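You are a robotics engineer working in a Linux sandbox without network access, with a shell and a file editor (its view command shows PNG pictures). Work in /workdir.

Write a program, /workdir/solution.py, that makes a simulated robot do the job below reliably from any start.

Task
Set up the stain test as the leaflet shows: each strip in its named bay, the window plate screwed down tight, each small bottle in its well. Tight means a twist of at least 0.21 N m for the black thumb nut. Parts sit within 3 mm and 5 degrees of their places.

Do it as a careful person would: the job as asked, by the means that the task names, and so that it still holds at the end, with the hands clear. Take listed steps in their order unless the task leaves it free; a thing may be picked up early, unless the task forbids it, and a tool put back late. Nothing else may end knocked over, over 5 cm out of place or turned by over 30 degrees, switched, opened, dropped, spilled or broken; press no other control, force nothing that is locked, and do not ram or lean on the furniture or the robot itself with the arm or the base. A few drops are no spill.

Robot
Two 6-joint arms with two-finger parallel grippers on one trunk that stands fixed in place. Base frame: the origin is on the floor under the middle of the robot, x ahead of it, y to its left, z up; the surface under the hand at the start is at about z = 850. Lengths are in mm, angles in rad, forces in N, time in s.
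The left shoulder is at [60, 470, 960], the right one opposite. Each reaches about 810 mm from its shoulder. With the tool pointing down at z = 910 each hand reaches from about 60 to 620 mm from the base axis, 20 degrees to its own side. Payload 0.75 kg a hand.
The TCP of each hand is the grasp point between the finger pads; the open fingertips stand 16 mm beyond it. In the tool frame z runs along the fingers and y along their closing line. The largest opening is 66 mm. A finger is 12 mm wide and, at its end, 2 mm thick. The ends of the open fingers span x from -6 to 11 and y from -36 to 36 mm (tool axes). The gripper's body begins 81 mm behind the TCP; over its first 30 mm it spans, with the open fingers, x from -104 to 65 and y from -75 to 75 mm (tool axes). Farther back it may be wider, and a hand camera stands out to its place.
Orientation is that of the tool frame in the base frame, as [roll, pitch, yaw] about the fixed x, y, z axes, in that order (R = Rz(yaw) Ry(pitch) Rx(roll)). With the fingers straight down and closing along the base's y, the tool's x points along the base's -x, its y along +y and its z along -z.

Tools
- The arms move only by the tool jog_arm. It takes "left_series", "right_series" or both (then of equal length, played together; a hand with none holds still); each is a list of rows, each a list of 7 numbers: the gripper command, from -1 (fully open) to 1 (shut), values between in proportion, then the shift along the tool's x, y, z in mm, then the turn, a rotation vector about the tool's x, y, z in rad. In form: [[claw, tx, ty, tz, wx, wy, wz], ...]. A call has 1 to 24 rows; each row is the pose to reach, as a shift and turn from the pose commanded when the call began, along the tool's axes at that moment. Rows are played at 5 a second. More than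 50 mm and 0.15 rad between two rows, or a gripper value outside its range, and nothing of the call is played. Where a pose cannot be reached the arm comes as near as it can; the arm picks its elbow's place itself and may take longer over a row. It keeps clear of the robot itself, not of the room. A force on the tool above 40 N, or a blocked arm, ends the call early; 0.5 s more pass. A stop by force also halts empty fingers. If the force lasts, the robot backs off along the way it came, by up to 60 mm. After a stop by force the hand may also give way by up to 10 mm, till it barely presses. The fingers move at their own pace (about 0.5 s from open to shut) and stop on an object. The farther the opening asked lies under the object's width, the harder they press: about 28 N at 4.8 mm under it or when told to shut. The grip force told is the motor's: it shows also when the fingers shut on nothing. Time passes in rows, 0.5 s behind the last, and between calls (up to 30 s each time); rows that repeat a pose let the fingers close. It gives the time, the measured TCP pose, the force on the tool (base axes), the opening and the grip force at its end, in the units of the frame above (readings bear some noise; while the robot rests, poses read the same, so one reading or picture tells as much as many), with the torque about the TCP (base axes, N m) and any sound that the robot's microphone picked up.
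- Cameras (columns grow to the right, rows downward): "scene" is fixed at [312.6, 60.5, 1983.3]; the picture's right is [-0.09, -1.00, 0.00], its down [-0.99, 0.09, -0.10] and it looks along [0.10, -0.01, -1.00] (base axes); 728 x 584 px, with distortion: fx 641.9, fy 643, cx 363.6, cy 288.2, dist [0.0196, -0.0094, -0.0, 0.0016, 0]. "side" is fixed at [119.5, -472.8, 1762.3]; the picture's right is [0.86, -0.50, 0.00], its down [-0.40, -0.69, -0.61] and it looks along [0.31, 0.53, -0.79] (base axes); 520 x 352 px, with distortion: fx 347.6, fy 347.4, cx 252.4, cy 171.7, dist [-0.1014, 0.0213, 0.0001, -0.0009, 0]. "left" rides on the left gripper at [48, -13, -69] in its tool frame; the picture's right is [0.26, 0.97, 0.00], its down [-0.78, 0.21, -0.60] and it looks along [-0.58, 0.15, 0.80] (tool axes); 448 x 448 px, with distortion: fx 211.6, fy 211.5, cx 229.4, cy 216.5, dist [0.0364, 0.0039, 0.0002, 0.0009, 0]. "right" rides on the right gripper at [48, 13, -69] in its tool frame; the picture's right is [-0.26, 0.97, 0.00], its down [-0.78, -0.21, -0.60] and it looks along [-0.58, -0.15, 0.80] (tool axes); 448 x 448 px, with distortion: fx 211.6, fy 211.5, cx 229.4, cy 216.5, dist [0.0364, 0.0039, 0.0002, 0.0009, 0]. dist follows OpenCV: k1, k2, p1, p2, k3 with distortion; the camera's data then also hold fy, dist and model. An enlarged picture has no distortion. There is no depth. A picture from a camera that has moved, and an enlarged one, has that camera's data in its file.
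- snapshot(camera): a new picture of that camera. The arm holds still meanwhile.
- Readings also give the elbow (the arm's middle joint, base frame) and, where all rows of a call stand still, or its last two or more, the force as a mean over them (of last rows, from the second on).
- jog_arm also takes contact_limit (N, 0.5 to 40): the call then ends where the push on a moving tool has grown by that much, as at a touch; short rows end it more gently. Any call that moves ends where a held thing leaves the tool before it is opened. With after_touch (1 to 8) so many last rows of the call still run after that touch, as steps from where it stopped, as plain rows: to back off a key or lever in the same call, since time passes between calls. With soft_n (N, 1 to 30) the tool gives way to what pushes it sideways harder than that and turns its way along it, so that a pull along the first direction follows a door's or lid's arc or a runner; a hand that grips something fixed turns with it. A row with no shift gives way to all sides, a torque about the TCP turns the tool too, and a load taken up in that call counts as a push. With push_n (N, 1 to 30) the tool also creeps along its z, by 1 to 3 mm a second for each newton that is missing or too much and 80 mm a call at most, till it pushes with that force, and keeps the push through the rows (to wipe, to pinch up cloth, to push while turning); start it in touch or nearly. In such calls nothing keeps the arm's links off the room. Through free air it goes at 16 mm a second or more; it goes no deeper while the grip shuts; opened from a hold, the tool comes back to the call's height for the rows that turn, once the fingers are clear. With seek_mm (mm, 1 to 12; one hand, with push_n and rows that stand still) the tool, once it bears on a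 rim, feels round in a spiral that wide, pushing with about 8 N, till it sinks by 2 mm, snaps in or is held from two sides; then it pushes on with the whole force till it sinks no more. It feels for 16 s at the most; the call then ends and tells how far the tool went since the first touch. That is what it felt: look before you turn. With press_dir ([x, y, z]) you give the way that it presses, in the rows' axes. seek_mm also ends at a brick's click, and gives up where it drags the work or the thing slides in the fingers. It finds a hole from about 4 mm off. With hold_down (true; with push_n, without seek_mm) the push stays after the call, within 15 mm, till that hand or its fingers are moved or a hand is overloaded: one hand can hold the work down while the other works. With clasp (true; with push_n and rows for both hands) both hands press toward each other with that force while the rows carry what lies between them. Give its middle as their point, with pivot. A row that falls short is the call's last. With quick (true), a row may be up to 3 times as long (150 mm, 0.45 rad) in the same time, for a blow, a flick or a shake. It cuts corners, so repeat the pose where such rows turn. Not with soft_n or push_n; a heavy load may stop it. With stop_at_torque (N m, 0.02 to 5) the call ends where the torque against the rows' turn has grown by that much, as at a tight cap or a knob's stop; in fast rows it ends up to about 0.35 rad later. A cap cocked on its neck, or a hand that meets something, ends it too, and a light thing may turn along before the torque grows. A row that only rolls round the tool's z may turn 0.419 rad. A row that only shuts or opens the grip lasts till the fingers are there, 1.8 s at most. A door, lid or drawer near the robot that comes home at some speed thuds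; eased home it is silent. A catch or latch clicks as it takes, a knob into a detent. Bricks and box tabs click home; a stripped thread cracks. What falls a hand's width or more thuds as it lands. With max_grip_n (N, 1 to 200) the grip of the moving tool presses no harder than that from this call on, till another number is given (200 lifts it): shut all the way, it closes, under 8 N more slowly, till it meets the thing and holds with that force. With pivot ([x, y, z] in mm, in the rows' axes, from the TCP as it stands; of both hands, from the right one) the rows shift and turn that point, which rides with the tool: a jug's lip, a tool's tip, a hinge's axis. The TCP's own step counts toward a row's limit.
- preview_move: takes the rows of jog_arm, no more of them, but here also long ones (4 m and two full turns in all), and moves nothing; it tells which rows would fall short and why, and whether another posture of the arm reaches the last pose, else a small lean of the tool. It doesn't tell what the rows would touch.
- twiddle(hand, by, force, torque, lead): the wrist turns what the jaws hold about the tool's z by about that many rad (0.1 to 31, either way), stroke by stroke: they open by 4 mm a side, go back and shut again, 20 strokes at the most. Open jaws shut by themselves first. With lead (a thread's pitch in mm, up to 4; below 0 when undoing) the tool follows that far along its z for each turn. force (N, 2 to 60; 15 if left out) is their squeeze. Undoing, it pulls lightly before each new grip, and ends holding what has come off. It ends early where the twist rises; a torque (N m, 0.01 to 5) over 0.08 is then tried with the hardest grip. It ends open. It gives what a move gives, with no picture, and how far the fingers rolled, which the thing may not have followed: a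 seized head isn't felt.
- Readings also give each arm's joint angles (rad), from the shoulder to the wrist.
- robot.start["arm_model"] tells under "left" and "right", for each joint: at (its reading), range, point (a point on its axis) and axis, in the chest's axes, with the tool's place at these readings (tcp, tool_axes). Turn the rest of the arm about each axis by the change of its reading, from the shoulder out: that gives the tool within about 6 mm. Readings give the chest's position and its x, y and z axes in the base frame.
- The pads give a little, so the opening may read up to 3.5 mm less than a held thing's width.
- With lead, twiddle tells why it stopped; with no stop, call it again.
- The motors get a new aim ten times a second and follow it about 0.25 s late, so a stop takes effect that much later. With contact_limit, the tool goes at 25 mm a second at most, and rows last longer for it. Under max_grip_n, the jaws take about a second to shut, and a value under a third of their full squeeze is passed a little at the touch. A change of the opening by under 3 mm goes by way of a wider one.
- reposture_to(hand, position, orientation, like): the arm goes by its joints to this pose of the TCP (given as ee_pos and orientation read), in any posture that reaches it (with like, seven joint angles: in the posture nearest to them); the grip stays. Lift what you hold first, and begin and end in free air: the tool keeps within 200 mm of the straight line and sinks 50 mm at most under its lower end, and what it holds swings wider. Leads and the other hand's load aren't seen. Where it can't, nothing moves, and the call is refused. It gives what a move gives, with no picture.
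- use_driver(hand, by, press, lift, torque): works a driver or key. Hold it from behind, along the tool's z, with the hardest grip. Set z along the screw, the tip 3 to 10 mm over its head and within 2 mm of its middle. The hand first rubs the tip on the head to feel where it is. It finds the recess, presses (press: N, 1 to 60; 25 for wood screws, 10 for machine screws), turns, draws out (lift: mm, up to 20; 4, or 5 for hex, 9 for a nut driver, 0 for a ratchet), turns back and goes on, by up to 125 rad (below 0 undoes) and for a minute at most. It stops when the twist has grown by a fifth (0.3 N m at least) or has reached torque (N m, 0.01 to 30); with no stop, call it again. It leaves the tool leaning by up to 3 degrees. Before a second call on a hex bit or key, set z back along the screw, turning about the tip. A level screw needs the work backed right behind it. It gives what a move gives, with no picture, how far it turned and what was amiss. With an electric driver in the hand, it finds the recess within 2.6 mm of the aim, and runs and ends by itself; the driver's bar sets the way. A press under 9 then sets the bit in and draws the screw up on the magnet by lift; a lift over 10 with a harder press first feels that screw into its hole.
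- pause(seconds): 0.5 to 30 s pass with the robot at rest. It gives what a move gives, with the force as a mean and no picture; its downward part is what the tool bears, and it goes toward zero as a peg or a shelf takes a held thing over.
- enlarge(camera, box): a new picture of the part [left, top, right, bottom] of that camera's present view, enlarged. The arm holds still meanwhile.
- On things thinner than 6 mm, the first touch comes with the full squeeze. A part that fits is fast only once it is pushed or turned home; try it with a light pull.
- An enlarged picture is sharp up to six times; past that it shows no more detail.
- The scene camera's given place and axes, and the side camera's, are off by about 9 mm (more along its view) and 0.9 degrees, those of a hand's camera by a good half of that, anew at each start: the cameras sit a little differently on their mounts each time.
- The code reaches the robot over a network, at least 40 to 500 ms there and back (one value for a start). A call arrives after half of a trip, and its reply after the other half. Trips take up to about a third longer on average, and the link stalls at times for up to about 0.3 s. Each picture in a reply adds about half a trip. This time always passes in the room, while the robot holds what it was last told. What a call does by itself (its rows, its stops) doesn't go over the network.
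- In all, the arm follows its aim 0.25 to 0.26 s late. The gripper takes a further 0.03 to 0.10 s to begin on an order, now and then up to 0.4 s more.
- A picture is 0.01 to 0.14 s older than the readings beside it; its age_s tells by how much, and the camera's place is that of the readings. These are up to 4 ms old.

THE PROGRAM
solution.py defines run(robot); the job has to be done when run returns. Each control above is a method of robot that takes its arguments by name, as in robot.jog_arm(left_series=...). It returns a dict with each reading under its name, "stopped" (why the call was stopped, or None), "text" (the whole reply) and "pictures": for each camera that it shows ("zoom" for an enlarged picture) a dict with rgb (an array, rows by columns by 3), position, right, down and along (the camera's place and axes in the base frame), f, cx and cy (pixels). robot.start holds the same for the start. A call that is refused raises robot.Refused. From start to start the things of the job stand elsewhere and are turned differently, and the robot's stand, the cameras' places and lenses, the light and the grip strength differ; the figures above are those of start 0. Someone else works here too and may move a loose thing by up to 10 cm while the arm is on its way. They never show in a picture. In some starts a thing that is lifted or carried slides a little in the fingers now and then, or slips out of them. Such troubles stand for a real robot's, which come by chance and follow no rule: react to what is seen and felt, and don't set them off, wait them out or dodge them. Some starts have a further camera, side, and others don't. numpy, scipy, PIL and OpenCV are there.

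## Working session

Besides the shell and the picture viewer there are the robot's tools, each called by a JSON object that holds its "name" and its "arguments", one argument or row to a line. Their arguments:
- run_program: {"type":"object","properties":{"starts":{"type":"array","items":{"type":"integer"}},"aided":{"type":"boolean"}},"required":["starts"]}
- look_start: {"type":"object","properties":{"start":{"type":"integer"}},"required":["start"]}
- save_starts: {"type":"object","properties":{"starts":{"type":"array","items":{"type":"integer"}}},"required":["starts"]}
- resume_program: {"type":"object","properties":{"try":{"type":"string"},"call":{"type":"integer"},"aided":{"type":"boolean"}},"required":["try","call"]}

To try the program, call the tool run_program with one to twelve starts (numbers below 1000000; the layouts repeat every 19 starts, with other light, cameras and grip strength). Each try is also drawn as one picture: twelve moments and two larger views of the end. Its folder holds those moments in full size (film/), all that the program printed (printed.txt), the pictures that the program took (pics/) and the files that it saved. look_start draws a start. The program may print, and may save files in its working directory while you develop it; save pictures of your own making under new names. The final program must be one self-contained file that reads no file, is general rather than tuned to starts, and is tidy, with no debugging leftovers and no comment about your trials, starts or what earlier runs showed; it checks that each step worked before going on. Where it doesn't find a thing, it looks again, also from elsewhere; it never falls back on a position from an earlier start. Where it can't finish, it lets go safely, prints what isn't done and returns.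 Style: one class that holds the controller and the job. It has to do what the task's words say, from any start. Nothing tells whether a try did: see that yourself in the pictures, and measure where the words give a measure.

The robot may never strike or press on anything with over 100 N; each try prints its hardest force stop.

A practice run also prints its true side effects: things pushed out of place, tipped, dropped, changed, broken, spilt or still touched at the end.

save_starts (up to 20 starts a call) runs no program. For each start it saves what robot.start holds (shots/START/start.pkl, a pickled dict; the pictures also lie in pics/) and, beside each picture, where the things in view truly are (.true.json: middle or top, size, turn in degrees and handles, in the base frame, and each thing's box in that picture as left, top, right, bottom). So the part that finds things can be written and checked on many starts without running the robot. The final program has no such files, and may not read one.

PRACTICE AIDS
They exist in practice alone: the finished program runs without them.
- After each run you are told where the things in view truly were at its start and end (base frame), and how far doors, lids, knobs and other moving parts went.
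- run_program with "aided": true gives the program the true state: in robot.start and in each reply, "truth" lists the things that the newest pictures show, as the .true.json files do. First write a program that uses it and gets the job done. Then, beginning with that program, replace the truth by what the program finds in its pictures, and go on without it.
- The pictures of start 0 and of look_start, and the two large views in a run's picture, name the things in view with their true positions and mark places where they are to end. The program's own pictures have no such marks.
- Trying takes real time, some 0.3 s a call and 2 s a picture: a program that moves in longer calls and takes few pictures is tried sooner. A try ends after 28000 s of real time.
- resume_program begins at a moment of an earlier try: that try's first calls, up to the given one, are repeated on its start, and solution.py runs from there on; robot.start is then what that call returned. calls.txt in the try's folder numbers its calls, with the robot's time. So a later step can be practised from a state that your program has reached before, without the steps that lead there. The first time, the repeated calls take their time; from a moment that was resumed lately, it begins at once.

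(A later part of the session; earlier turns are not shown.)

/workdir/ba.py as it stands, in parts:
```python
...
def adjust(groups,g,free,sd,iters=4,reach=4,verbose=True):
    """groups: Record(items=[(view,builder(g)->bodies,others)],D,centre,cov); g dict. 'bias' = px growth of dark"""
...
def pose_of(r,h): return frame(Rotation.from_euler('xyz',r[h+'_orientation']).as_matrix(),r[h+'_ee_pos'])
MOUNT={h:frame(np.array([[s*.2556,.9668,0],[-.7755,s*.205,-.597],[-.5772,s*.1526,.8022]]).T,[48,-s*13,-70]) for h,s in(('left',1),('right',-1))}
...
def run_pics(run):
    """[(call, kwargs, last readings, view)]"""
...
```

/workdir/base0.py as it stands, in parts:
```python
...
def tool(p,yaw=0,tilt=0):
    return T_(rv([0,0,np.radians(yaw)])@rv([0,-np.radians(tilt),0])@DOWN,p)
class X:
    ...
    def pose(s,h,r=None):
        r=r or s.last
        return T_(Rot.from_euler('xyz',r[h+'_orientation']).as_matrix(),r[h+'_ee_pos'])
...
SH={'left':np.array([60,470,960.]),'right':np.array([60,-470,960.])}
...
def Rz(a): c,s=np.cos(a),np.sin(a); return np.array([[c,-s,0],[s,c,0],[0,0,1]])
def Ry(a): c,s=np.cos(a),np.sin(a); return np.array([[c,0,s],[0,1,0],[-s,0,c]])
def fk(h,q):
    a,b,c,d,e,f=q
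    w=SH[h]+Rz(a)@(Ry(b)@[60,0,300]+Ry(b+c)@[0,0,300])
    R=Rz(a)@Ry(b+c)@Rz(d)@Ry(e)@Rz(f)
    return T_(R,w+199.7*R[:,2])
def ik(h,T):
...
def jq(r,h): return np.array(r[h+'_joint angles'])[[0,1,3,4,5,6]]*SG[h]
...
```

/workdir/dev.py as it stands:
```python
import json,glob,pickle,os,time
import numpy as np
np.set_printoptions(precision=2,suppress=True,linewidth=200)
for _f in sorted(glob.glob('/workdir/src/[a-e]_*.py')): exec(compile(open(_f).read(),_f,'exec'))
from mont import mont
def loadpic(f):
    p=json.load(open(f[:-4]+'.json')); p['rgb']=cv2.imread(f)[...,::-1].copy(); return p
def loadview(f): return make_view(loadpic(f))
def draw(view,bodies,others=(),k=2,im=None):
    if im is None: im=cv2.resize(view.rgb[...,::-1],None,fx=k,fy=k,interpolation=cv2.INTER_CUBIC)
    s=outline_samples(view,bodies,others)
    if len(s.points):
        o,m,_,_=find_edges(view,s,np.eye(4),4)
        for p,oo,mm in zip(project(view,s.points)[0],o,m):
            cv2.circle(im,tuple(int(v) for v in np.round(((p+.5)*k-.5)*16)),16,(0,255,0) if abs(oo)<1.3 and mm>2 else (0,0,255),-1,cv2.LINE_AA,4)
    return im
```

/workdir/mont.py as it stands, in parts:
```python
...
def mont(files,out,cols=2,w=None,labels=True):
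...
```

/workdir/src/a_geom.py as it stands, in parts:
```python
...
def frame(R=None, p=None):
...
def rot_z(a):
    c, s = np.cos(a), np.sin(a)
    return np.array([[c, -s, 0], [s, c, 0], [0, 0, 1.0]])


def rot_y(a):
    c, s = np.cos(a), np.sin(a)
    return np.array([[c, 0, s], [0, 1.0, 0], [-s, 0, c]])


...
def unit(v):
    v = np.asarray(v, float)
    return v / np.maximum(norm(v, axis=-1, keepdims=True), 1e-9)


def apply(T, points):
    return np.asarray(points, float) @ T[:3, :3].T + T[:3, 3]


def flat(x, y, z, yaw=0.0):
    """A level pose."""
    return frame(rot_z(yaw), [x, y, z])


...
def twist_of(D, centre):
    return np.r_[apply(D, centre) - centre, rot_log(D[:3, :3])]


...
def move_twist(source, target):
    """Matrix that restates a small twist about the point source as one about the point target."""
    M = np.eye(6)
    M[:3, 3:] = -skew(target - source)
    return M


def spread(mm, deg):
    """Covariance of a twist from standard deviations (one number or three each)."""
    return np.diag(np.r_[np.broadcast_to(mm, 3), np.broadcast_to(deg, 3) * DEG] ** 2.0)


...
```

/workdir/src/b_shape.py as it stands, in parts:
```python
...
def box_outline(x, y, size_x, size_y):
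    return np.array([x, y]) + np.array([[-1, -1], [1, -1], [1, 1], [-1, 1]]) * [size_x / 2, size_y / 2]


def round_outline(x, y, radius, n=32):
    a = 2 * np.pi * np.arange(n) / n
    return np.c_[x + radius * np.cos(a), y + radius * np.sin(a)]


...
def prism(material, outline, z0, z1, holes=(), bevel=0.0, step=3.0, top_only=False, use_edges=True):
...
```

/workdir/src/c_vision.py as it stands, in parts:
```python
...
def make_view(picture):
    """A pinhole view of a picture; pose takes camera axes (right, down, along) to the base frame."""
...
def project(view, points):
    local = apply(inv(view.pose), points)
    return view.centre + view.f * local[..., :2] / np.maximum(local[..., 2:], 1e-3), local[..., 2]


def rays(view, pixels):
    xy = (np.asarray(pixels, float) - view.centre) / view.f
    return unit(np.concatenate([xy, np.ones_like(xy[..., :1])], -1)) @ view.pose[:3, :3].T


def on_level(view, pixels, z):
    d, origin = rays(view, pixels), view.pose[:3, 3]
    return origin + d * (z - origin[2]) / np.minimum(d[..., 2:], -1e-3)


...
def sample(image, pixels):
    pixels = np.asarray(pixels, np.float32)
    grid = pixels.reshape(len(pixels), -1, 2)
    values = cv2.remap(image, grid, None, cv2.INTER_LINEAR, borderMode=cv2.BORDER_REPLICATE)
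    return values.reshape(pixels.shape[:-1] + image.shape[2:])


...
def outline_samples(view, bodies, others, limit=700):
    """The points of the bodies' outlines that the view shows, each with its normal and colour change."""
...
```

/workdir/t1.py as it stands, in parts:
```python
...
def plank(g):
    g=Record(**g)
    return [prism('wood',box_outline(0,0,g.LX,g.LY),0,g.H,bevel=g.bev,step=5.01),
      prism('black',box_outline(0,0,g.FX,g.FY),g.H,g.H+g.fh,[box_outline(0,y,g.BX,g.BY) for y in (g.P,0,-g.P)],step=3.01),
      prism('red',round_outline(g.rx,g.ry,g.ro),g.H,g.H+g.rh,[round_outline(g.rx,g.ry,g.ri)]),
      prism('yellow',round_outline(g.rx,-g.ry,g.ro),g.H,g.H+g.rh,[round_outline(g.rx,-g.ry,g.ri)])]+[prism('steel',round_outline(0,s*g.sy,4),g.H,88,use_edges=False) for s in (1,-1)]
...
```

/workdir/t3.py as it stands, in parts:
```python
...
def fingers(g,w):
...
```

View /workdir/v/a.png

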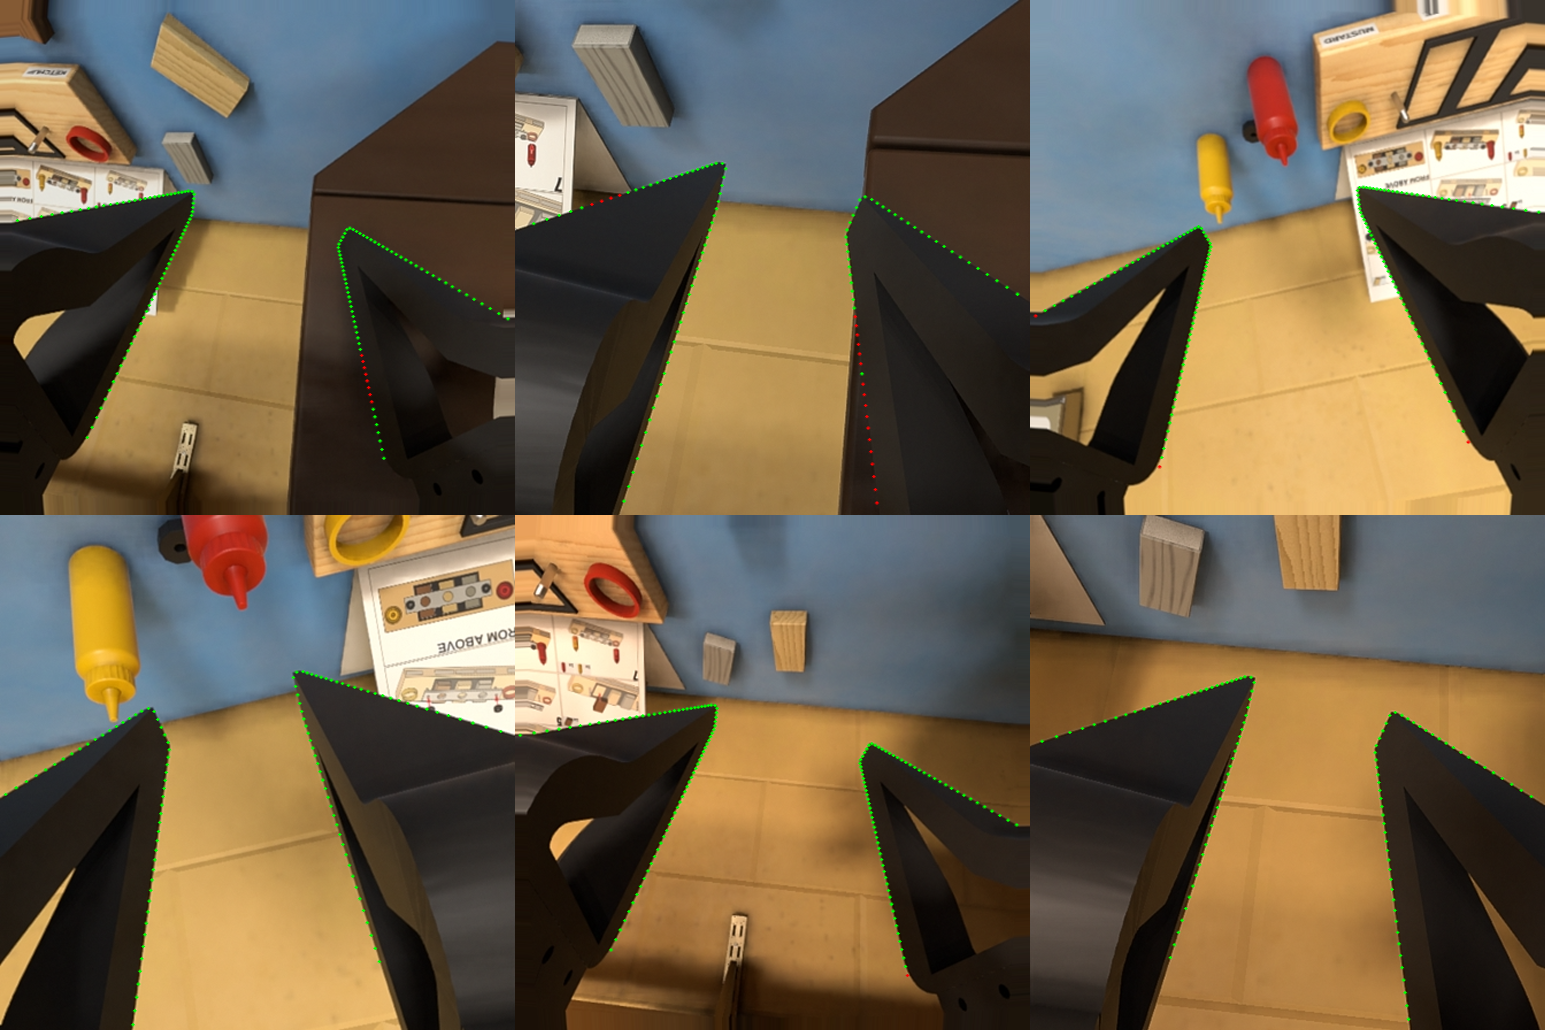

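```bash
cd /workdir; export MALLOC_MMAP_THRESHOLD_=1000000000 MALLOC_TRIM_THRESHOLD_=1000000000 OMP_NUM_THREADS=1 OPENBLAS_NUM_THREADS=1; cat > t4.py <<'E'
from ba import *
from t1 import plank,G0
from t3 import fingers
gf,MD=pickle.load(open('fing.pkl','rb'))
FING=fingers(gf,66)[0][0]
G0={**G0,'rh':15,'bias':0,'rx':20}
groups=[];hand=[]
for st,xy in [(8,(460,-10)),(9,(560,-110)),(0,(510,40)),(17,(510,-10))]:
    P=run_pics(f'runs/004_start{st}'); W=flat(*xy,850); c=np.array([*xy,890.])
    build=lambda g,W=W:[(plank(g),W)]
    B=build(G0)
    z=[p for p in P if p[0]=='enlarge']
    for k in (0,12):
        vs=[loadview(p[3]) for p in z[k:k+4]]
        r=fit(vs[:1],B,[],c,spread(14,1.2))
        groups.append(Record(items=[(v,build,[]) for v in vs[1:]],D=r.D,centre=c,cov=spread(14,1.2)))
    for n,k,r,f,cmd in P:
        h=k['camera']
        if h not in('left','right'): continue
        v=loadview(f); tool=v.pose@inv(MOUNT[h])
        v.pose=tool@inv(MD[st,h])@MOUNT[h]
        t=time.time()
        res=fit([v],B,[(FING,tool)],tool[:3,3],spread(8,3),tries=5)
        tw=twist_of(inv(res.D),tool[:3,3])
        if st==8: print(st,h,'%.2f %d %.2fs'%(res.share,res.count,time.time()-t),tw[:3],tw[3:]/DEG,np.sqrt(np.diag(res.cov))/[1,1,1,DEG,DEG,DEG])
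        if res.share>0.6 and res.count>60:
            G=Record(items=[(v,build,[(FING,tool)])],D=res.D,centre=tool[:3,3],cov=spread(8,3),st=st,h=h,r=r,tool=tool,cmd=cmd[h]);groups.append(G);hand.append(G)
print(len(hand))
free=['H','bev','fh','FX','FY','BX','BY','P','rx','ry','ro','ri','rh','bias']
g=adjust(groups,G0,free,2,iters=3,reach=4)
g=adjust(groups,g,free,2,iters=2,reach=3)
out=[]
for G in hand:
    v,b,o=G.items[0]; res=fit([v],[(a,G.D@T) for a,T in b(g)],o,G.centre,spread(3,1),tries=1)
    D=res.D@G.D
    out.append(dict(st=G.st,h=G.h,r=G.r,read=G.tool,true=inv(D)@G.tool,cov=res.cov,share=res.share,cmd=G.cmd))
pickle.dump(out,open('hand.pkl','wb'))
E
time python3 t4.py
```

```text
8 left 0.89 554 0.07s [-0.   -6.53 -0.39] [ 1.53 -4.91 -0.35] [1.38 0.95 0.58 0.26 0.46 0.12]
8 left 0.86 153 0.05s [ 2.01 -4.82  3.77] [ 1.53 -4.52 -1.7 ] [1.35 2.3  1.93 0.76 0.6  0.46]
8 left 0.87 224 0.06s [ 0.75 -4.6  -1.31] [ 2.56 -4.86 -0.74] [1.93 1.88 0.75 0.72 0.78 0.36]
8 left 0.96 527 0.08s [ 1.25 -6.97 -0.59] [ 0.9  -4.42 -0.17] [1.31 1.17 1.02 0.31 0.5  0.15]
8 left 0.95 339 0.05s [-0.32 -7.79  2.74] [ 2.35 -4.6  -1.5 ] [1.34 0.81 0.76 0.28 0.47 0.2 ]
8 left 0.94 561 0.07s [-1.04 -7.03 -1.9 ] [ 1.36 -4.73  0.46] [1.7  1.08 0.84 0.28 0.56 0.16]
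8 left 0.91 288 0.06s [ 1.57 -4.8  -0.12] [ 1.91 -4.92 -1.27] [1.73 1.27 0.84 0.42 0.59 0.24]
8 left 0.90 438 0.07s [ 1.46 -8.8   6.53] [ 0.3  -4.33 -1.73] [1.26 1.4  0.99 0.31 0.43 0.25]
8 left 0.93 465 0.09s [-2.27 -9.35  1.55] [ 1.37 -4.4  -0.84] [1.15 0.84 0.87 0.25 0.43 0.18]
8 left 0.90 404 0.06s [ 2.33 -6.68  1.21] [ 1.43 -4.6  -1.36] [1.4  1.1  0.94 0.3  0.5  0.23]
8 left 0.95 661 0.07s [ 0.71 -7.76 -2.02] [ 1.57 -4.58 -0.45] [1.33 0.87 1.02 0.21 0.5  0.16]
8 left 0.83 469 0.07s [-1.33 -6.05 -1.46] [ 2.36 -4.76 -0.57] [1.47 0.93 0.62 0.35 0.57 0.12]
8 left 0.91 397 0.06s [ -2.86 -10.93   5.03] [ 1.74 -4.55 -1.85] [1.43 0.76 0.72 0.2  0.46 0.18]
8 left 0.93 407 0.07s [ 1.22 -7.02  2.43] [ 0.96 -4.59 -0.85] [1.18 0.85 0.81 0.26 0.47 0.2 ]
8 left 0.97 353 0.06s [ 2.99 -4.63 -1.45] [ 1.18 -4.46 -1.2 ] [1.68 2.13 1.63 0.49 0.58 0.4 ]
8 left 0.94 282 0.07s [ 0.26 -4.97  0.17] [ 2.91 -4.62 -0.72] [1.85 1.31 1.24 0.44 0.58 0.26]
8 right 0.90 552 0.08s [-1.87 -0.95 -4.35] [ 0.76  2.48 -2.36] [1.68 0.61 0.74 0.24 0.63 0.17]
8 right 0.96 674 0.09s [ 0.96 -5.84 -9.34] [ 0.52  2.01 -3.44] [1.   1.23 0.96 0.23 0.36 0.24]
8 right 0.95 570 0.08s [-0.01 -4.71 -8.68] [ 0.6   2.   -3.56] [1.09 1.16 0.91 0.25 0.37 0.25]
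8 right 0.90 272 0.06s [-4.23 -3.11 -7.75] [ 0.52  0.48 -2.99] [1.98 1.08 1.04 0.38 0.75 0.23]
8 right 0.98 399 0.08s [-0.71 -2.45 -6.16] [ 0.08  2.39 -3.19] [1.02 1.33 1.11 0.33 0.42 0.34]
8 right 0.97 537 0.08s [ 0.21 -4.22 -7.87] [ 0.54  2.44 -3.4 ] [0.88 0.95 0.79 0.25 0.37 0.2 ]
8 right 0.98 413 0.08s [-0.17 -2.68 -5.96] [ 0.05  2.42 -2.85] [1.14 1.08 1.01 0.28 0.5  0.24]
8 right 0.91 145 0.05s [-0.51 -4.33 -7.12] [ 0.28  1.7  -3.54] [1.32 2.03 1.17 0.63 0.5  0.36]
8 right 0.92 239 0.06s [-1.65 -2.04 -7.4 ] [-0.42  1.4  -2.98] [1.66 2.34 1.6  0.74 0.57 0.24]
8 right 0.88 203 0.06s [-1.53 -2.57 -6.35] [ 0.46  1.8  -2.95] [1.75 2.02 1.31 0.6  0.57 0.31]
8 right 0.93 268 0.06s [ 0.31 -6.01 -7.  ] [ 0.36  1.33 -3.02] [0.89 1.06 1.1  0.38 0.4  0.28]
8 right 0.86 314 0.08s [-3.08 -2.56 -4.56] [ 0.5   1.28 -2.28] [2.99 1.69 0.88 0.56 1.01 0.21]
8 right 0.87 407 0.06s [-0.51 -2.51 -6.71] [ 0.62  2.13 -3.06] [1.15 0.71 0.51 0.24 0.47 0.18]
8 right 0.90 386 0.07s [-0.35 -4.62 -6.8 ] [-0.16  1.58 -2.38] [1.38 1.09 1.17 0.33 0.54 0.21]
8 right 0.94 262 0.19s [-1.08 -5.35 -8.36] [ 1.03  1.3  -3.4 ] [1.1  0.74 0.43 0.27 0.49 0.27]
8 right 0.96 488 0.12s [-0.3  -4.97 -6.38] [-0.21  1.75 -2.04] [1.56 1.61 1.37 0.38 0.58 0.23]
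127
it 0 share 0.928 med 0.26
it 1 share 0.955 med 0.12
it 2 share 0.955 med 0.11
{'H': '39.25+-0.18', 'bev': '3.51+-0.18', 'fh': '5.18+-0.11', 'FX': '116.25+-0.10', 'FY': '215.15+-0.11', 'BX': '100.97+-0.11', 'BY': '51.04+-0.06', 'P': '75.02+-0.03', 'rx': '19.97+-0.06', 'ry': '184.98+-0.06', 'ro': '27.80+-0.04', 'ri': '23.42+-0.05', 'rh': '15.64+-0.12', 'bias': '-0.10+-0.05'}
it 0 share 0.956 med 0.11
it 1 share 0.955 med 0.11
{'H': '39.22+-0.19', 'bev': '3.51+-0.18', 'fh': '5.21+-0.12', 'FX': '116.17+-0.11', 'FY': '215.14+-0.11', 'BX': '101.03+-0.12', 'BY': '51.07+-0.07', 'P': '75.02+-0.03', 'rx': '19.95+-0.06', 'ry': '184.98+-0.07', 'ro': '27.77+-0.04', 'ri': '23.46+-0.05', 'rh': '15.72+-0.12', 'bias': '-0.09+-0.05'}
real	0m43.907s
user	0m38.893s
sys	0m4.864s
```

```bash
cd /workdir; export MALLOC_MMAP_THRESHOLD_=1000000000 MALLOC_TRIM_THRESHOLD_=1000000000 OMP_NUM_THREADS=1 OPENBLAS_NUM_THREADS=1; cat > t5.py <<'E'
from ba import *
import base0 as b0
D=pickle.load(open('hand.pkl','rb'))
def jac(h,q):
    T=b0.fk(h,q);return np.array([gap(T,b0.fk(h,q+1e-5*e))/1e-5 for e in np.eye(6)]).T
def feats(d,names):
    h=d['h'];q=b0.jq(d['r'],h);J=jac(h,q);T=d['read'];F=[];S=[]
    qc=b0.ik(h,d['cmd'])
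    for n in names:
        if n=='joint': F.append(J);S+=[2*DEG]*6
        if n=='tool': F.append(np.kron(np.eye(2),T[:3,:3]));S+=[2]*3+[1*DEG]*3
        if n=='base': F.append(move_twist(b0.SH[h],T[:3,3]));S+=[5]*3+[1*DEG]*3
        if n=='tcp': F.append(np.eye(6));S+=[8]*3+[3*DEG]*3
        if n=='shift': F.append(np.eye(6)[:,:3]);S+=[8]*3
        if n=='sag':
            w=T[:3,3]-199.7*T[:3,2]
            lev=[np.hypot(*(w-b0.SH[h])[:2])/500,np.sin(q[1]+q[2])]
            F.append(np.c_[J[:,1]*lev[0],J[:,2]*lev[1],J[:,4]*J[2,4]/200,J[:,3]*J[2,3]/200]);S+=[2*DEG]*4
        if n=='gain': F.append(J*(q-np.array([q[0],.5,1,0,1.4,0])));S+=[.02]*6
        if n=='play': F.append(J*np.clip((qc-q)/np.array([.004,.02,.004,.004,.004,.004]),-1,1));S+=[.5*DEG]*6
        if n=='len':
            a=b0.Rz(q[0]);F.append(np.r_[np.c_[a@b0.Ry(q[1])@unit([60,0,300]),a@b0.Ry(q[1]+q[2])@UP],np.zeros((3,2))]);S+=[3,3]
    return np.hstack(F),np.array(S)
for names in [['tcp'],['joint'],['joint','tool'],['joint','sag'],['joint','sag','tool'],['joint','base','tool'],['joint','sag','tool','base'],['joint','sag','tool','play'],['joint','sag','tool','gain'],['joint','sag','tool','base','play','gain','len']]:
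    R=[];chi=[]
    for st in(8,9,0,17):
      for h in('left','right'):
        S=[d for d in D if d['st']==st and d['h']==h]
        A=[feats(d,names)[0] for d in S];sd=feats(S[0],names)[1];y=[gap(d['read'],d['true']) for d in S];W=[inv(d['cov']*.3+spread(.3,.05)) for d in S]
        H=np.diag(1/sd**2)+sum(a.T@w@a for a,w in zip(A,W));b=sum(a.T@w@v for a,w,v in zip(A,W,y))
        for a,w,v in zip(A,W,y):
            x=np.linalg.solve(H-a.T@w@a,b-a.T@w@v);R.append((v-a@x)/[1,1,1,DEG,DEG,DEG]);chi.append((v-a@x)@w@(v-a@x))
        x=np.linalg.solve(H,b)
        if names==['joint','sag','tool','play']: print(st,h,x[:6]/DEG,x[6:10]/DEG,x[10:13],x[13:16]/DEG,x[16:]/DEG)
    print(names,'LOO rms',np.sqrt(np.mean(np.square(R),0)),'med chi %.1f'%np.median(chi))
e=np.array([gap(d['read'],b0.fk(d['h'],b0.jq(d['r'],d['h']))) for d in D]);print('fk vs cam-read',e.mean(0)[:3],e.std(0)/[1,1,1,DEG,DEG,DEG])
e=np.array([gap(d['read'],pose_of(d['r'],d['h'])) for d in D]);print('ee vs cam-read',e.mean(0)[:3],e.std(0)/[1,1,1,DEG,DEG,DEG])
e=np.array([gap(b0.fk(d['h'],b0.jq(d['r'],d['h'])),pose_of(d['r'],d['h'])) for d in D]);print('ee vs fk',e.mean(0)[:3],e.std(0)/[1,1,1,DEG,DEG,DEG])
for st in(8,9,0,17):
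    for h in('left','right'):
        e=np.array([b0.ik(h,d['cmd'])-b0.jq(d['r'],h) for d in D if d['st']==st and d['h']==h])*1000;print(st,h,'cmd-q mrad max',e.max(0).round(),'min',e.min(0).round())
E
python3 t5.py
```

```text
['tcp'] LOO rms [1.37 1.65 2.26 0.65 0.7  0.57] med chi 113.7
['joint'] LOO rms [1.11 1.23 1.02 0.23 0.35 0.27] med chi 21.2
['joint', 'tool'] LOO rms [0.92 1.03 0.78 0.2  0.24 0.25] med chi 8.7
['joint', 'sag'] LOO rms [1.01 1.09 0.76 0.22 0.32 0.28] med chi 13.8
['joint', 'sag', 'tool'] LOO rms [0.82 0.95 0.62 0.22 0.22 0.25] med chi 6.8
['joint', 'base', 'tool'] LOO rms [0.52 0.52 0.39 0.14 0.19 0.23] med chi 2.0
['joint', 'sag', 'tool', 'base'] LOO rms [0.53 0.52 0.39 0.15 0.19 0.23] med chi 2.1
8 left [-2.12 -0.52  0.42  4.28 -1.86 -0.83] [ 0.26 -0.01 -0.55 -0.43] [-0.82 -0.26  1.35] [-0.27 -0.08 -0.23] [-0.03 -0.01  0.01  0.13  0.05 -0.02]
8 right [-0.94  1.19  0.97  1.7   1.53  1.39] [-0.55 -1.53 -0.52 -0.03] [-0.43  0.81  1.97] [-0.05 -0.28  0.35] [ 0.01  0.1   0.08 -0.15  0.06  0.09]
9 left [ 0.97  1.02 -0.15 -1.63  1.73  1.82] [-0.56 -0.41 -0.35 -0.15] [-2.09 -0.04  1.49] [-0.02 -0.27  0.43] [ 0.04  0.    0.01 -0.1   0.04 -0.01]
9 right [-0.08 -0.71  1.39  0.64 -0.66  4.73] [ 0.31 -0.64  0.02 -0.34] [-0.03  0.32  2.73] [ 0.05 -0.36  1.1 ] [0.03 0.12 0.07 0.04 0.05 0.09]
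0 left [ 0.27  0.42 -0.87 -0.38  0.85  1.55] [-0.08  0.62 -0.21 -0.04] [-1.21 -0.01  0.87] [ 0.1  -0.22  0.34] [-0.01 -0.01  0.01 -0.03 -0.02 -0.01]
0 right [ 0.39  1.63 -1.06 -2.25  1.32  2.2 ] [-0.64  0.08 -0.53 -0.07] [-1.68  0.84  0.44] [ 0.03 -0.13  0.53] [ 0.03 -0.02  0.   -0.11  0.02 -0.01]
17 left [-1.97 -1.99  4.5   2.94 -2.48  0.56] [ 0.95 -3.48  0.08 -0.99] [ 1.37 -0.05  4.29] [-0.16 -0.36  0.19] [-0.1  -0.02 -0.05  0.19 -0.09 -0.  ]
17 right [-2.14 -2.33  6.11  6.13  0.33 -1.58] [ 1.04 -4.96 -1.01 -1.16] [-1.21  0.14  4.55] [-0.12 -0.51 -0.45] [0.   0.02 0.03 0.15 0.03 0.01]
['joint', 'sag', 'tool', 'play'] LOO rms [0.82 0.93 0.68 0.21 0.23 0.25] med chi 7.3
['joint', 'sag', 'tool', 'gain'] LOO rms [0.8  0.9  0.61 0.21 0.22 0.25] med chi 7.3
['joint', 'sag', 'tool', 'base', 'play', 'gain', 'len'] LOO rms [0.54 0.53 0.38 0.15 0.19 0.23] med chi 2.4
fk vs cam-read [-0.28 -0.03 -0.77] [0.48 0.85 0.58 0.09 0.06 0.08]
ee vs cam-read [-0.47 -0.01 -0.55] [0.45 0.55 0.46 0.09 0.05 0.06]
ee vs fk [-0.18  0.02  0.23] [0.27 0.41 0.39 0.06 0.06 0.08]
8 left cmd-q mrad max [ 3. 10. 18. 15. 10.  7.] min [ -5. -32. -15.   1. -14. -11.]
8 right cmd-q mrad max [ 7. 11. 17.  1.  4. 11.] min [ -2. -28. -10. -14.  -8.   1.]
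9 left cmd-q mrad max [ 0. 16. 26. 20. 10.  2.] min [-10. -34. -20.   4. -11. -14.]
9 right cmd-q mrad max [ 0. -4. 11. 33.  7.  8.] min [-17. -43. -24.   7. -14. -23.]
0 left cmd-q mrad max [ 3.  9. 16. 11.  6. 10.] min [ -4. -36.  -9.  -3. -11. -11.]
0 right cmd-q mrad max [ 4. 13. 12. -1.  9.  9.] min [ -3. -30. -12. -10.  -9.  -5.]
17 left cmd-q mrad max [ 1. 12. 11. 15.  6.  6.] min [ -5. -31.  -8.   1. -14.  -7.]
17 right cmd-q mrad max [ 7.  6. 21.  1.  5. 11.] min [ -3. -40.  -4. -15. -10.  -6.]
```

```bash
cd /workdir
echo 'export MALLOC_MMAP_THRESHOLD_=1000000000 MALLOC_TRIM_THRESHOLD_=1000000000 OMP_NUM_THREADS=1 OPENBLAS_NUM_THREADS=1' > env.sh; . ./env.sh
cat > t6.py <<'E'
from ba import *
from t1 import plank,G0
GP={**G0,'H':39.5,'bev':3.5,'fh':5,'FY':215,'BX':101,'BY':51,'rx':20,'ro':27.8,'ri':23.5,'rh':16}
O=dict(sb=1.5,SX=50,SY=100,PL=284,PW=50,hy=126,hr=5.2,wr=16,wy=75,nr=16,n0=6,nb=0.3,br=22.5,bh=98,bb=4,bb2=9,cr=17,c0=103,c1=116,zr=4,bias=0)
def shape(n,g):
    g=Record(**g)
    if 'strip' in n: return [prism(n.split()[0],box_outline(0,0,g.SX,g.SY),0,25,bevel=g.sb)]
    if 'plate' in n: return [prism('metal',box_outline(0,0,g.PL,g.PW),0,8,[round_outline(s*g.hy,0,g.hr,16) for s in(1,-1)]+[round_outline(s*g.wy,0,g.wr) for s in(1,0,-1)],top_only=True)]
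    if 'nut' in n: return [prism('black',round_outline(0,0,g.nr,10),g.n0,18,bevel=g.nb,step=2.1),prism('black',round_outline(0,0,8,16),0,g.n0,use_edges=False)]
    c='red' if 'ketchup' in n else 'yellow'
    return [prism(c,round_outline(0,0,g.br),0,g.bh,bevel=g.bb),prism(c,round_outline(0,0,g.cr),g.c0-8,g.c1,bevel=1),prism(c,round_outline(0,0,g.zr,16),g.c1,140,use_edges=False)]
if __name__=='__main__':
  groups=[];ims=[]
  for st in (8,9,0,17):
    P=run_pics(f'runs/004_start{st}'); z=[p for p in P if p[0]=='enlarge']
    tr=json.load(open(f'shots/{st}/pics/000_scene.true.json'))['things']
    tr=[t for t in P[0][2]['truth']] if 'truth' in P[0][2] else tr
    c=np.array([t for t in tr if 'plank' in t['name']][0]['centre']);B=[(plank(GP),flat(c[0],c[1],850))]
    vs=[]
    for k in (0,12):
        w=[loadview(p[3]) for p in z[k:k+12]]
        r=fit(w[:1],B,[],c,spread(14,1.2));D=fit(w[1:4],[(B[0][0],r.D@B[0][1])],[],c,spread(3,.5)).D@r.D
        for v in w: v.pose=inv(D)@v.pose
        vs+=w[4:]
    for t in tr:
        n=t['name']
        if 'plank' in n or 'rest' in n or 'leaf' in n: continue
        W=flat(*t['centre'][:2],t['foot_top_z'][0],t['yaw']*DEG);build=lambda g,n=n,W=W:[(shape(n,g),W)]
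        for half in(vs[:8],vs[8:]):
            v=min(half,key=lambda v:norm(project(v,t['centre'])[0]-v.size/2))
            r=fit([v],build(O),B,W[:3,3],spread([3,3,.3],[.1,.1,3]))
            if r.share>.5: groups.append(Record(items=[(v,build,B)],D=r.D,centre=W[:3,3],cov=spread([3,3,.7],[.1,.1,3]),n=n,st=st,k=half is vs[:8]))
            if st==8: print(n,'%.2f'%r.share,r.twist[:3],r.twist[5]/DEG)
  free=['sb','SX','SY','PL','PW','hy','hr','wr','wy','nr','n0','br','bh','bb','cr','c1']
  g=adjust(groups,O,free,2,iters=3,reach=7)
  g=adjust(groups,g,free,2,iters=2,reach=3)
  seen=set()
  for G in groups[::-1]:
    if G.st==8:
        v,b,o=G.items[0];im=draw(v,[(a,G.D@T) for a,T in b(g)],o,k=2);p=project(v,G.centre+[0,0,60 if 'bottle' in G.n else 10])[0]*2;s=130 if 'nut' in G.n else 340
        if 'plate' in G.n: p=project(v,apply(b(g)[0][1],[100,0,0]))[0]*2;s=200
        if G.n.split()[0] in('pine','composite') or 'mustard' in G.n: continue
        ims.append(cv2.resize(cv2.getRectSubPix(im,(2*s,2*s),tuple(map(float,p))),(380,380)))
  mont(ims,'v/a.png',4)
E
rm v/a.png; time python3 t6.py
```

```text
Traceback (most recent call last):
  File "/workdir/t6.py", line 18, in <module>
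    c=np.array([t for t in tr if 'plank' in t['name']][0]['centre']);B=[(plank(GP),flat(c[0],c[1],850))]
               ~~~~~~~~~~~~~~~~~~~~~~~~~~~~~~~~~~~~~~~^^^
IndexError: list index out of range

real	0m0.644s
user	0m0.536s
sys	0m0.097s
```

View /workdir/v/a.png

```text
The path /workdir/v/a.png does not exist. Please provide a valid path.
```

```bash
cd /workdir; . ./env.sh; sed -i "/tr=\[t for t in P\[0\]/d" t6.py; time python3 t6.py
```

```text
plastic test strip 0.94 [-1.28 -0.2  -0.09] 0.04579130908981318
plastic test strip 0.97 [-1.2  -2.18 -0.08] 0.08900036270061969
pine test strip 0.93 [-0.54 -0.23 -0.11] 0.24971931904542655
pine test strip 0.15 [-0.98 -2.56 -0.04] 0.815717991466088
composite test strip 0.52 [-0.87 -0.2  -0.02] -0.0031835103204246565
composite test strip 0.26 [-0.95 -3.43 -0.05] 0.4333919477831139
window plate 0.92 [-1.28  0.24 -0.08] -0.2739447262960915
window plate 0.63 [-1.19 -1.38 -0.02] -0.365845976584005
small ketchup bottle 0.82 [-0.18 -0.13 -0.03] 0.0003107524644100798
small ketchup bottle 0.84 [-0.18 -0.22 -0.06] 0.000311792559816558
small mustard bottle 0.91 [-0.3   0.42 -0.04] -0.0001112887690489351
small mustard bottle 0.82 [ 0.01  0.13 -0.05] -9.820466777189805e-05
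black thumb nut 0.56 [-0.51  0.6   0.  ] 3.8247968165588095
black thumb nut 0.80 [-0.54 -1.54 -0.02] 0.8383298524595112
black thumb nut 0.56 [-0.59  1.3  -0.01] -5.956511243449855
black thumb nut 0.77 [-0.3  -0.4  -0.01] -1.0738627194029047
it 0 share 0.857 med 0.42
it 1 share 0.886 med 0.18
it 2 share 0.889 med 0.16
{'sb': '1.99+-0.09', 'SX': '49.90+-0.06', 'SY': '99.97+-0.06', 'PL': '282.89+-0.21', 'PW': '49.89+-0.12', 'hy': '124.67+-0.17', 'hr': '4.74+-0.12', 'wr': '15.89+-0.07', 'wy': '74.82+-0.11', 'nr': '15.92+-0.03', 'n0': '5.78+-0.18', 'br': '22.20+-0.02', 'bh': '96.63+-1.18', 'bb': '2.08+-0.77', 'cr': '17.03+-0.09', 'c1': '115.45+-0.55'}
it 0 share 0.898 med 0.16
it 1 share 0.894 med 0.14
{'sb': '2.04+-0.10', 'SX': '49.88+-0.06', 'SY': '99.93+-0.06', 'PL': '282.88+-0.22', 'PW': '49.90+-0.13', 'hy': '124.67+-0.18', 'hr': '4.79+-0.13', 'wr': '15.90+-0.07', 'wy': '74.82+-0.12', 'nr': '15.88+-0.04', 'n0': '5.67+-0.23', 'br': '22.22+-0.02', 'bh': '95.98+-1.20', 'bb': '1.83+-0.78', 'cr': '17.01+-0.10', 'c1': '115.31+-0.57'}
real	0m39.074s
user	0m28.984s
sys	0m8.374s
```

View /workdir/v/a.png

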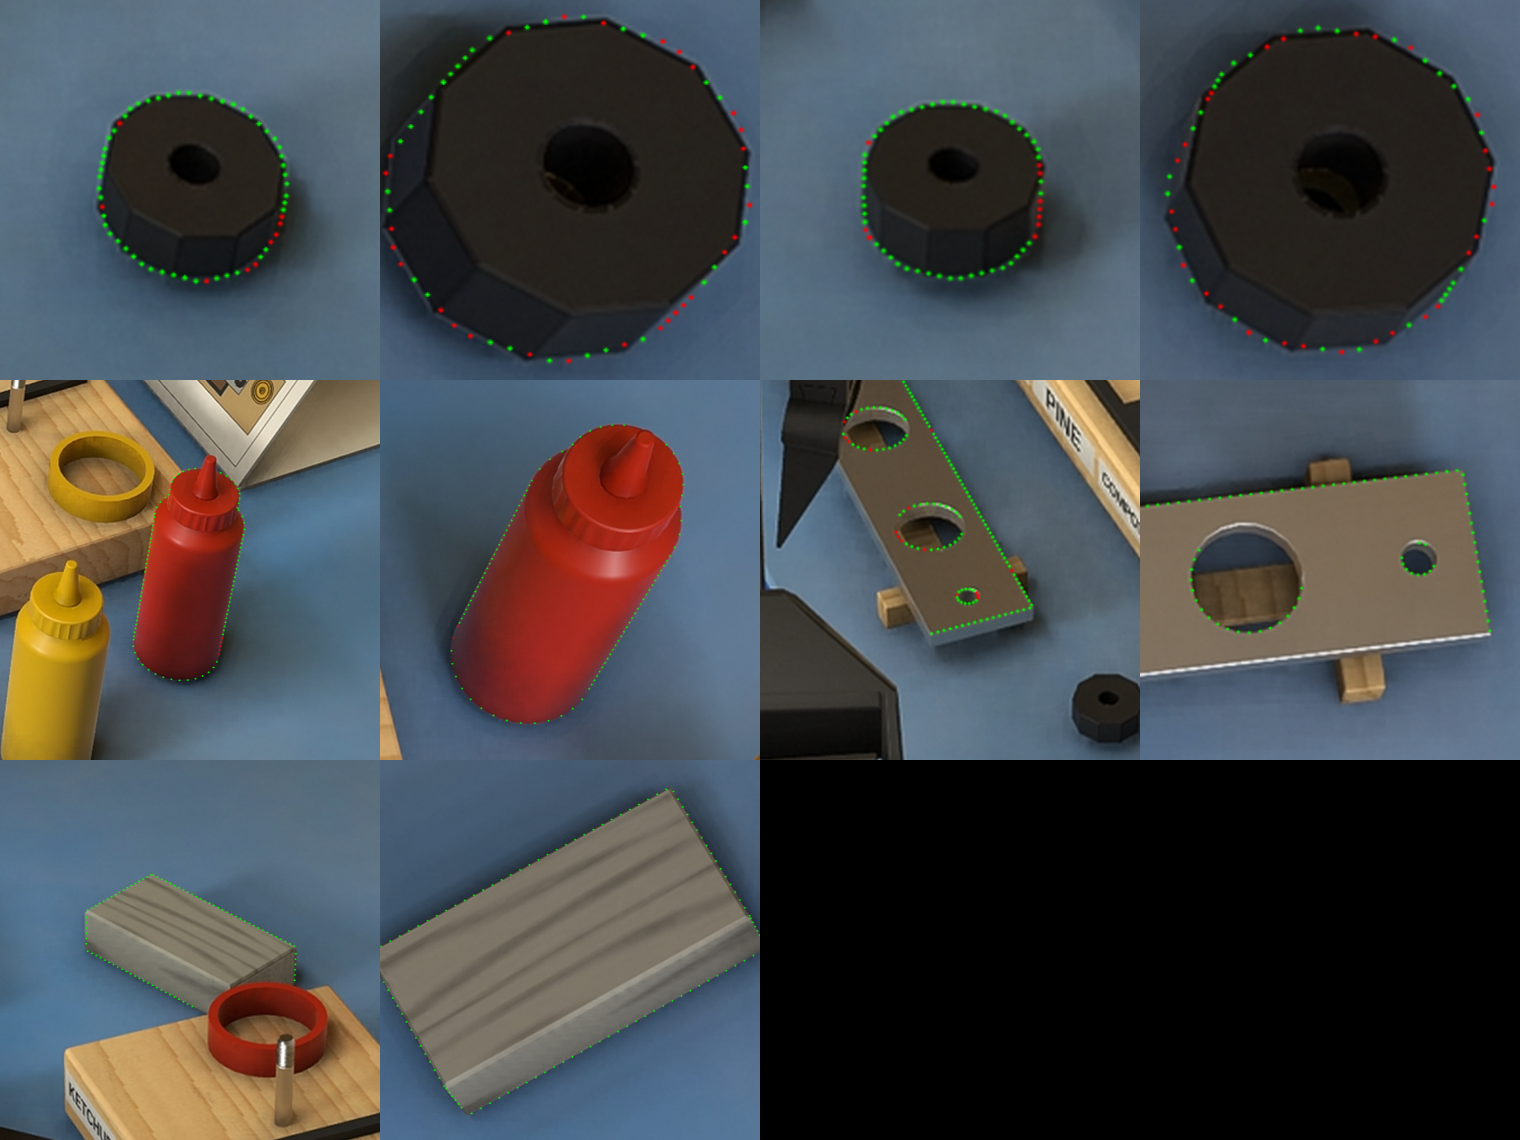

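```bash
cd /workdir; . ./env.sh; cat > t7.py <<'E'
from ba import *
ims=[]
for st,f in [(17,14),(17,15),(0,14),(0,15),(9,14),(9,15)]:
    P=[p for p in run_pics(f'runs/004_start{st}') if p[0]=='enlarge']; v=loadview(P[f-4][3])
    g=v.smooth.sum(2); lab,n=ndimage.label(g<170); 
    c=[np.array(ndimage.center_of_mass(lab==i))[::-1] for i in range(1,n+1) if 3000<(lab==i).sum()<20000]
    if not c: continue
    c=min(c,key=lambda c:norm(c-v.size/2)); C=on_level(v,c,866)
    a=np.arange(-22,22,0.1); X=np.stack([C[0]+a[None]+0*a[:,None],C[1]-a[:,None]+0*a[None],868+0*a[None]*a[:,None]],-1)
    im=sample(v.rgb,project(v,X)[0]); ims.append((255*(im[...,::-1]/255.)**0.5).astype(np.uint8))
mont(ims,'v/a.png',3)
from t6 import *
v=loadview([p for p in run_pics('runs/004_start8') if p[0]=='enlarge'][4][3])
s=outline_samples(v,[(shape('plate',O),flat(304,20,864,-92*DEG))],[]);print(len(s.points),np.histogram(s.points[:,0],8))
E
rm v/a.png; python3 t7.py
```

```text
201 (array([ 3, 17, 35, 21, 19,  4, 30, 72]), array([275.53, 282.82, 290.12, 297.41, 304.71, 312.  , 319.3 , 326.59, 333.89]))
```

View /workdir/v/a.png

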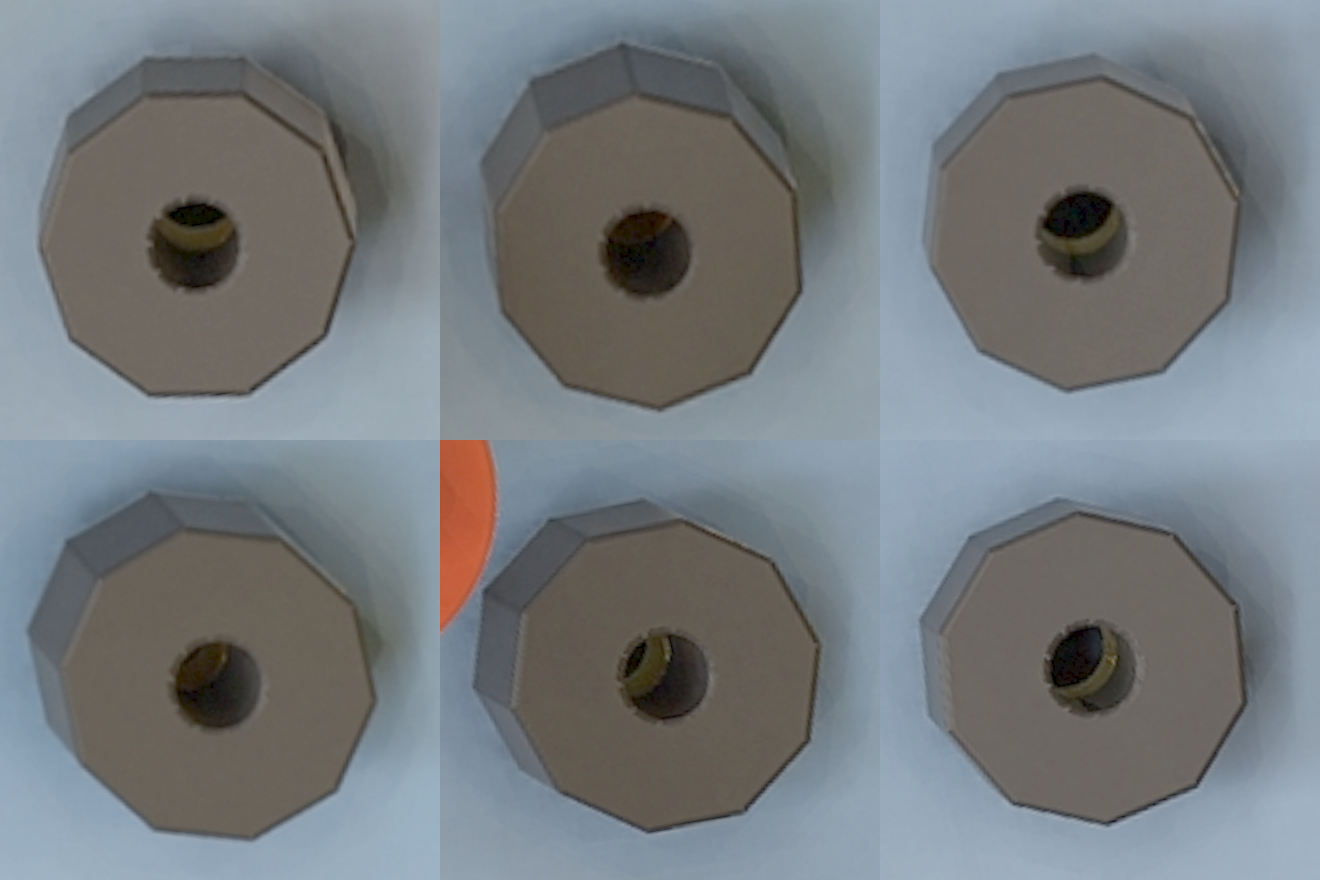

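```bash
cd /workdir; . ./env.sh; cat > t8.py <<'E'
from ba import *
from t6 import plank,GP
V={}
for st in range(19):
    d=pickle.load(open(f'shots/{st}/start.pkl','rb'))
    c=[t for t in json.load(open(f'shots/{st}/pics/000_scene.true.json'))['things'] if 'plank' in t['name']][0]['centre']
    for cam in('scene','side'):
        v=make_view(d['pictures'][cam]);B=[(plank(GP),flat(c[0],c[1],850))]
        r=fit([v],B,[],v.pose[:3,3],spread(8,.6))
        if r.share>.5: v.pose=inv(r.D)@v.pose
        v.pose[:2,3]-=c[:2];V[st,cam]=v
def octa(w=359,lean=10,x=-79,t=19,yaw=2):
    a=np.arange(8)*np.pi/4+np.pi/8;R=w/np.cos(np.pi/8)
    return [apply(frame(rot_z(yaw*DEG)@rot_y(lean*DEG),[x,890,1209]),np.c_[np.full(8,s*t),R*np.cos(a),R*np.sin(a)]) for s in(-1,1)]
def line(im,v,P,col,closed=False,k=1):
    P=np.array(P,float);P=np.vstack([P,P[:1]]) if closed else P
    Q=np.vstack([np.linspace(a,b,20) for a,b in zip(P,P[1:])]);u,z=project(v,Q)
    cv2.polylines(im,[np.int32(u[z>50]*k)],False,col,1,cv2.LINE_AA)
pickle.dump({k:(v.pose) for k,v in V.items()},open('cams.pkl','wb'))
ims=[]
for key in[(4,'scene'),(11,'scene'),(18,'scene'),(16,'side'),(12,'side'),(9,'side')]:
    v=V[key];k=520/v.size[0];im=cv2.resize(v.rgb[...,::-1],None,fx=k,fy=k)
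    for o in octa(): line(im,v,o,(0,255,0),True,k)
    line(im,v,[[-225,-900,850],[-225,900,850]],(0,0,255),k=k);line(im,v,[[290,-900,850],[290,900,850]],(0,0,255),k=k)
    ims.append(im)
mont(ims,'v/a.png',3)
def tri(obs):
    A=[];b=[]
    for key,u in obs:
        v=V[key];d=rays(v,np.array(u,float));P=np.eye(3)-np.outer(d,d);A.append(P);b.append(P@v.pose[:3,3])
    A=np.vstack(A);b=np.concatenate(b);x=np.linalg.lstsq(A,b,rcond=None)[0];return x,np.abs(A@x-b).max()
print('shelf corner',tri([((1,'scene'),(246,287)),((13,'scene'),(203,270)),((14,'scene'),(182,310)),((17,'scene'),(238,199)),((4,'scene'),(527,165))]))
for st,u in[(0,(700,334)),(8,(100,408)),(9,(600,475)),(15,(700,432)),(3,(700,328))]: print('edge',st,on_level(V[st,'scene'],np.array(u,float),850))
for st,u in[(0,(700,27)),(8,(700,37)),(9,(600,130)),(15,(100,47)),(6,(700,207))]: print('wall',st,on_level(V[st,'scene'],np.array(u,float),850))
for st,us in[(9,[(234,171),(477,233)]),(3,[(149,177),(388,134)]),(12,[(313,162),(541,213)]),(2,[(211,208),(418,182)])]: print('leaf',st,on_level(V[st,'scene'],np.array(us,float),850).ravel())
E
rm v/a.png; python3 t8.py
```

```text
shelf corner (array([  64.08,  -24.03, 1454.51]), np.float64(4.103184150261484))
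edge 0 [-240.42 -550.98  850.  ]
edge 8 [-237.17  451.8   850.  ]
edge 9 [-232.11 -428.29  850.  ]
edge 15 [-222.5  -691.58  850.  ]
edge 3 [-314.86 -587.5   850.  ]
wall 0 [ 314.72 -631.82  850.  ]
wall 8 [ 244.79 -621.69  850.  ]
wall 9 [ 342.   -345.89  850.  ]
wall 15 [315.54 565.18 850.  ]
wall 6 [ 428.56 -597.63  850.  ]
leaf 9 [ 121.68  245.03  850.    106.69 -175.58  850.  ]
leaf 3 [ 102.19  290.65  850.    110.27 -132.72  850.  ]
leaf 12 [ 110.71  183.6   850.     94.11 -241.17  850.  ]
leaf 2 [ 110.    289.22  850.     93.05 -134.81  850.  ]
```

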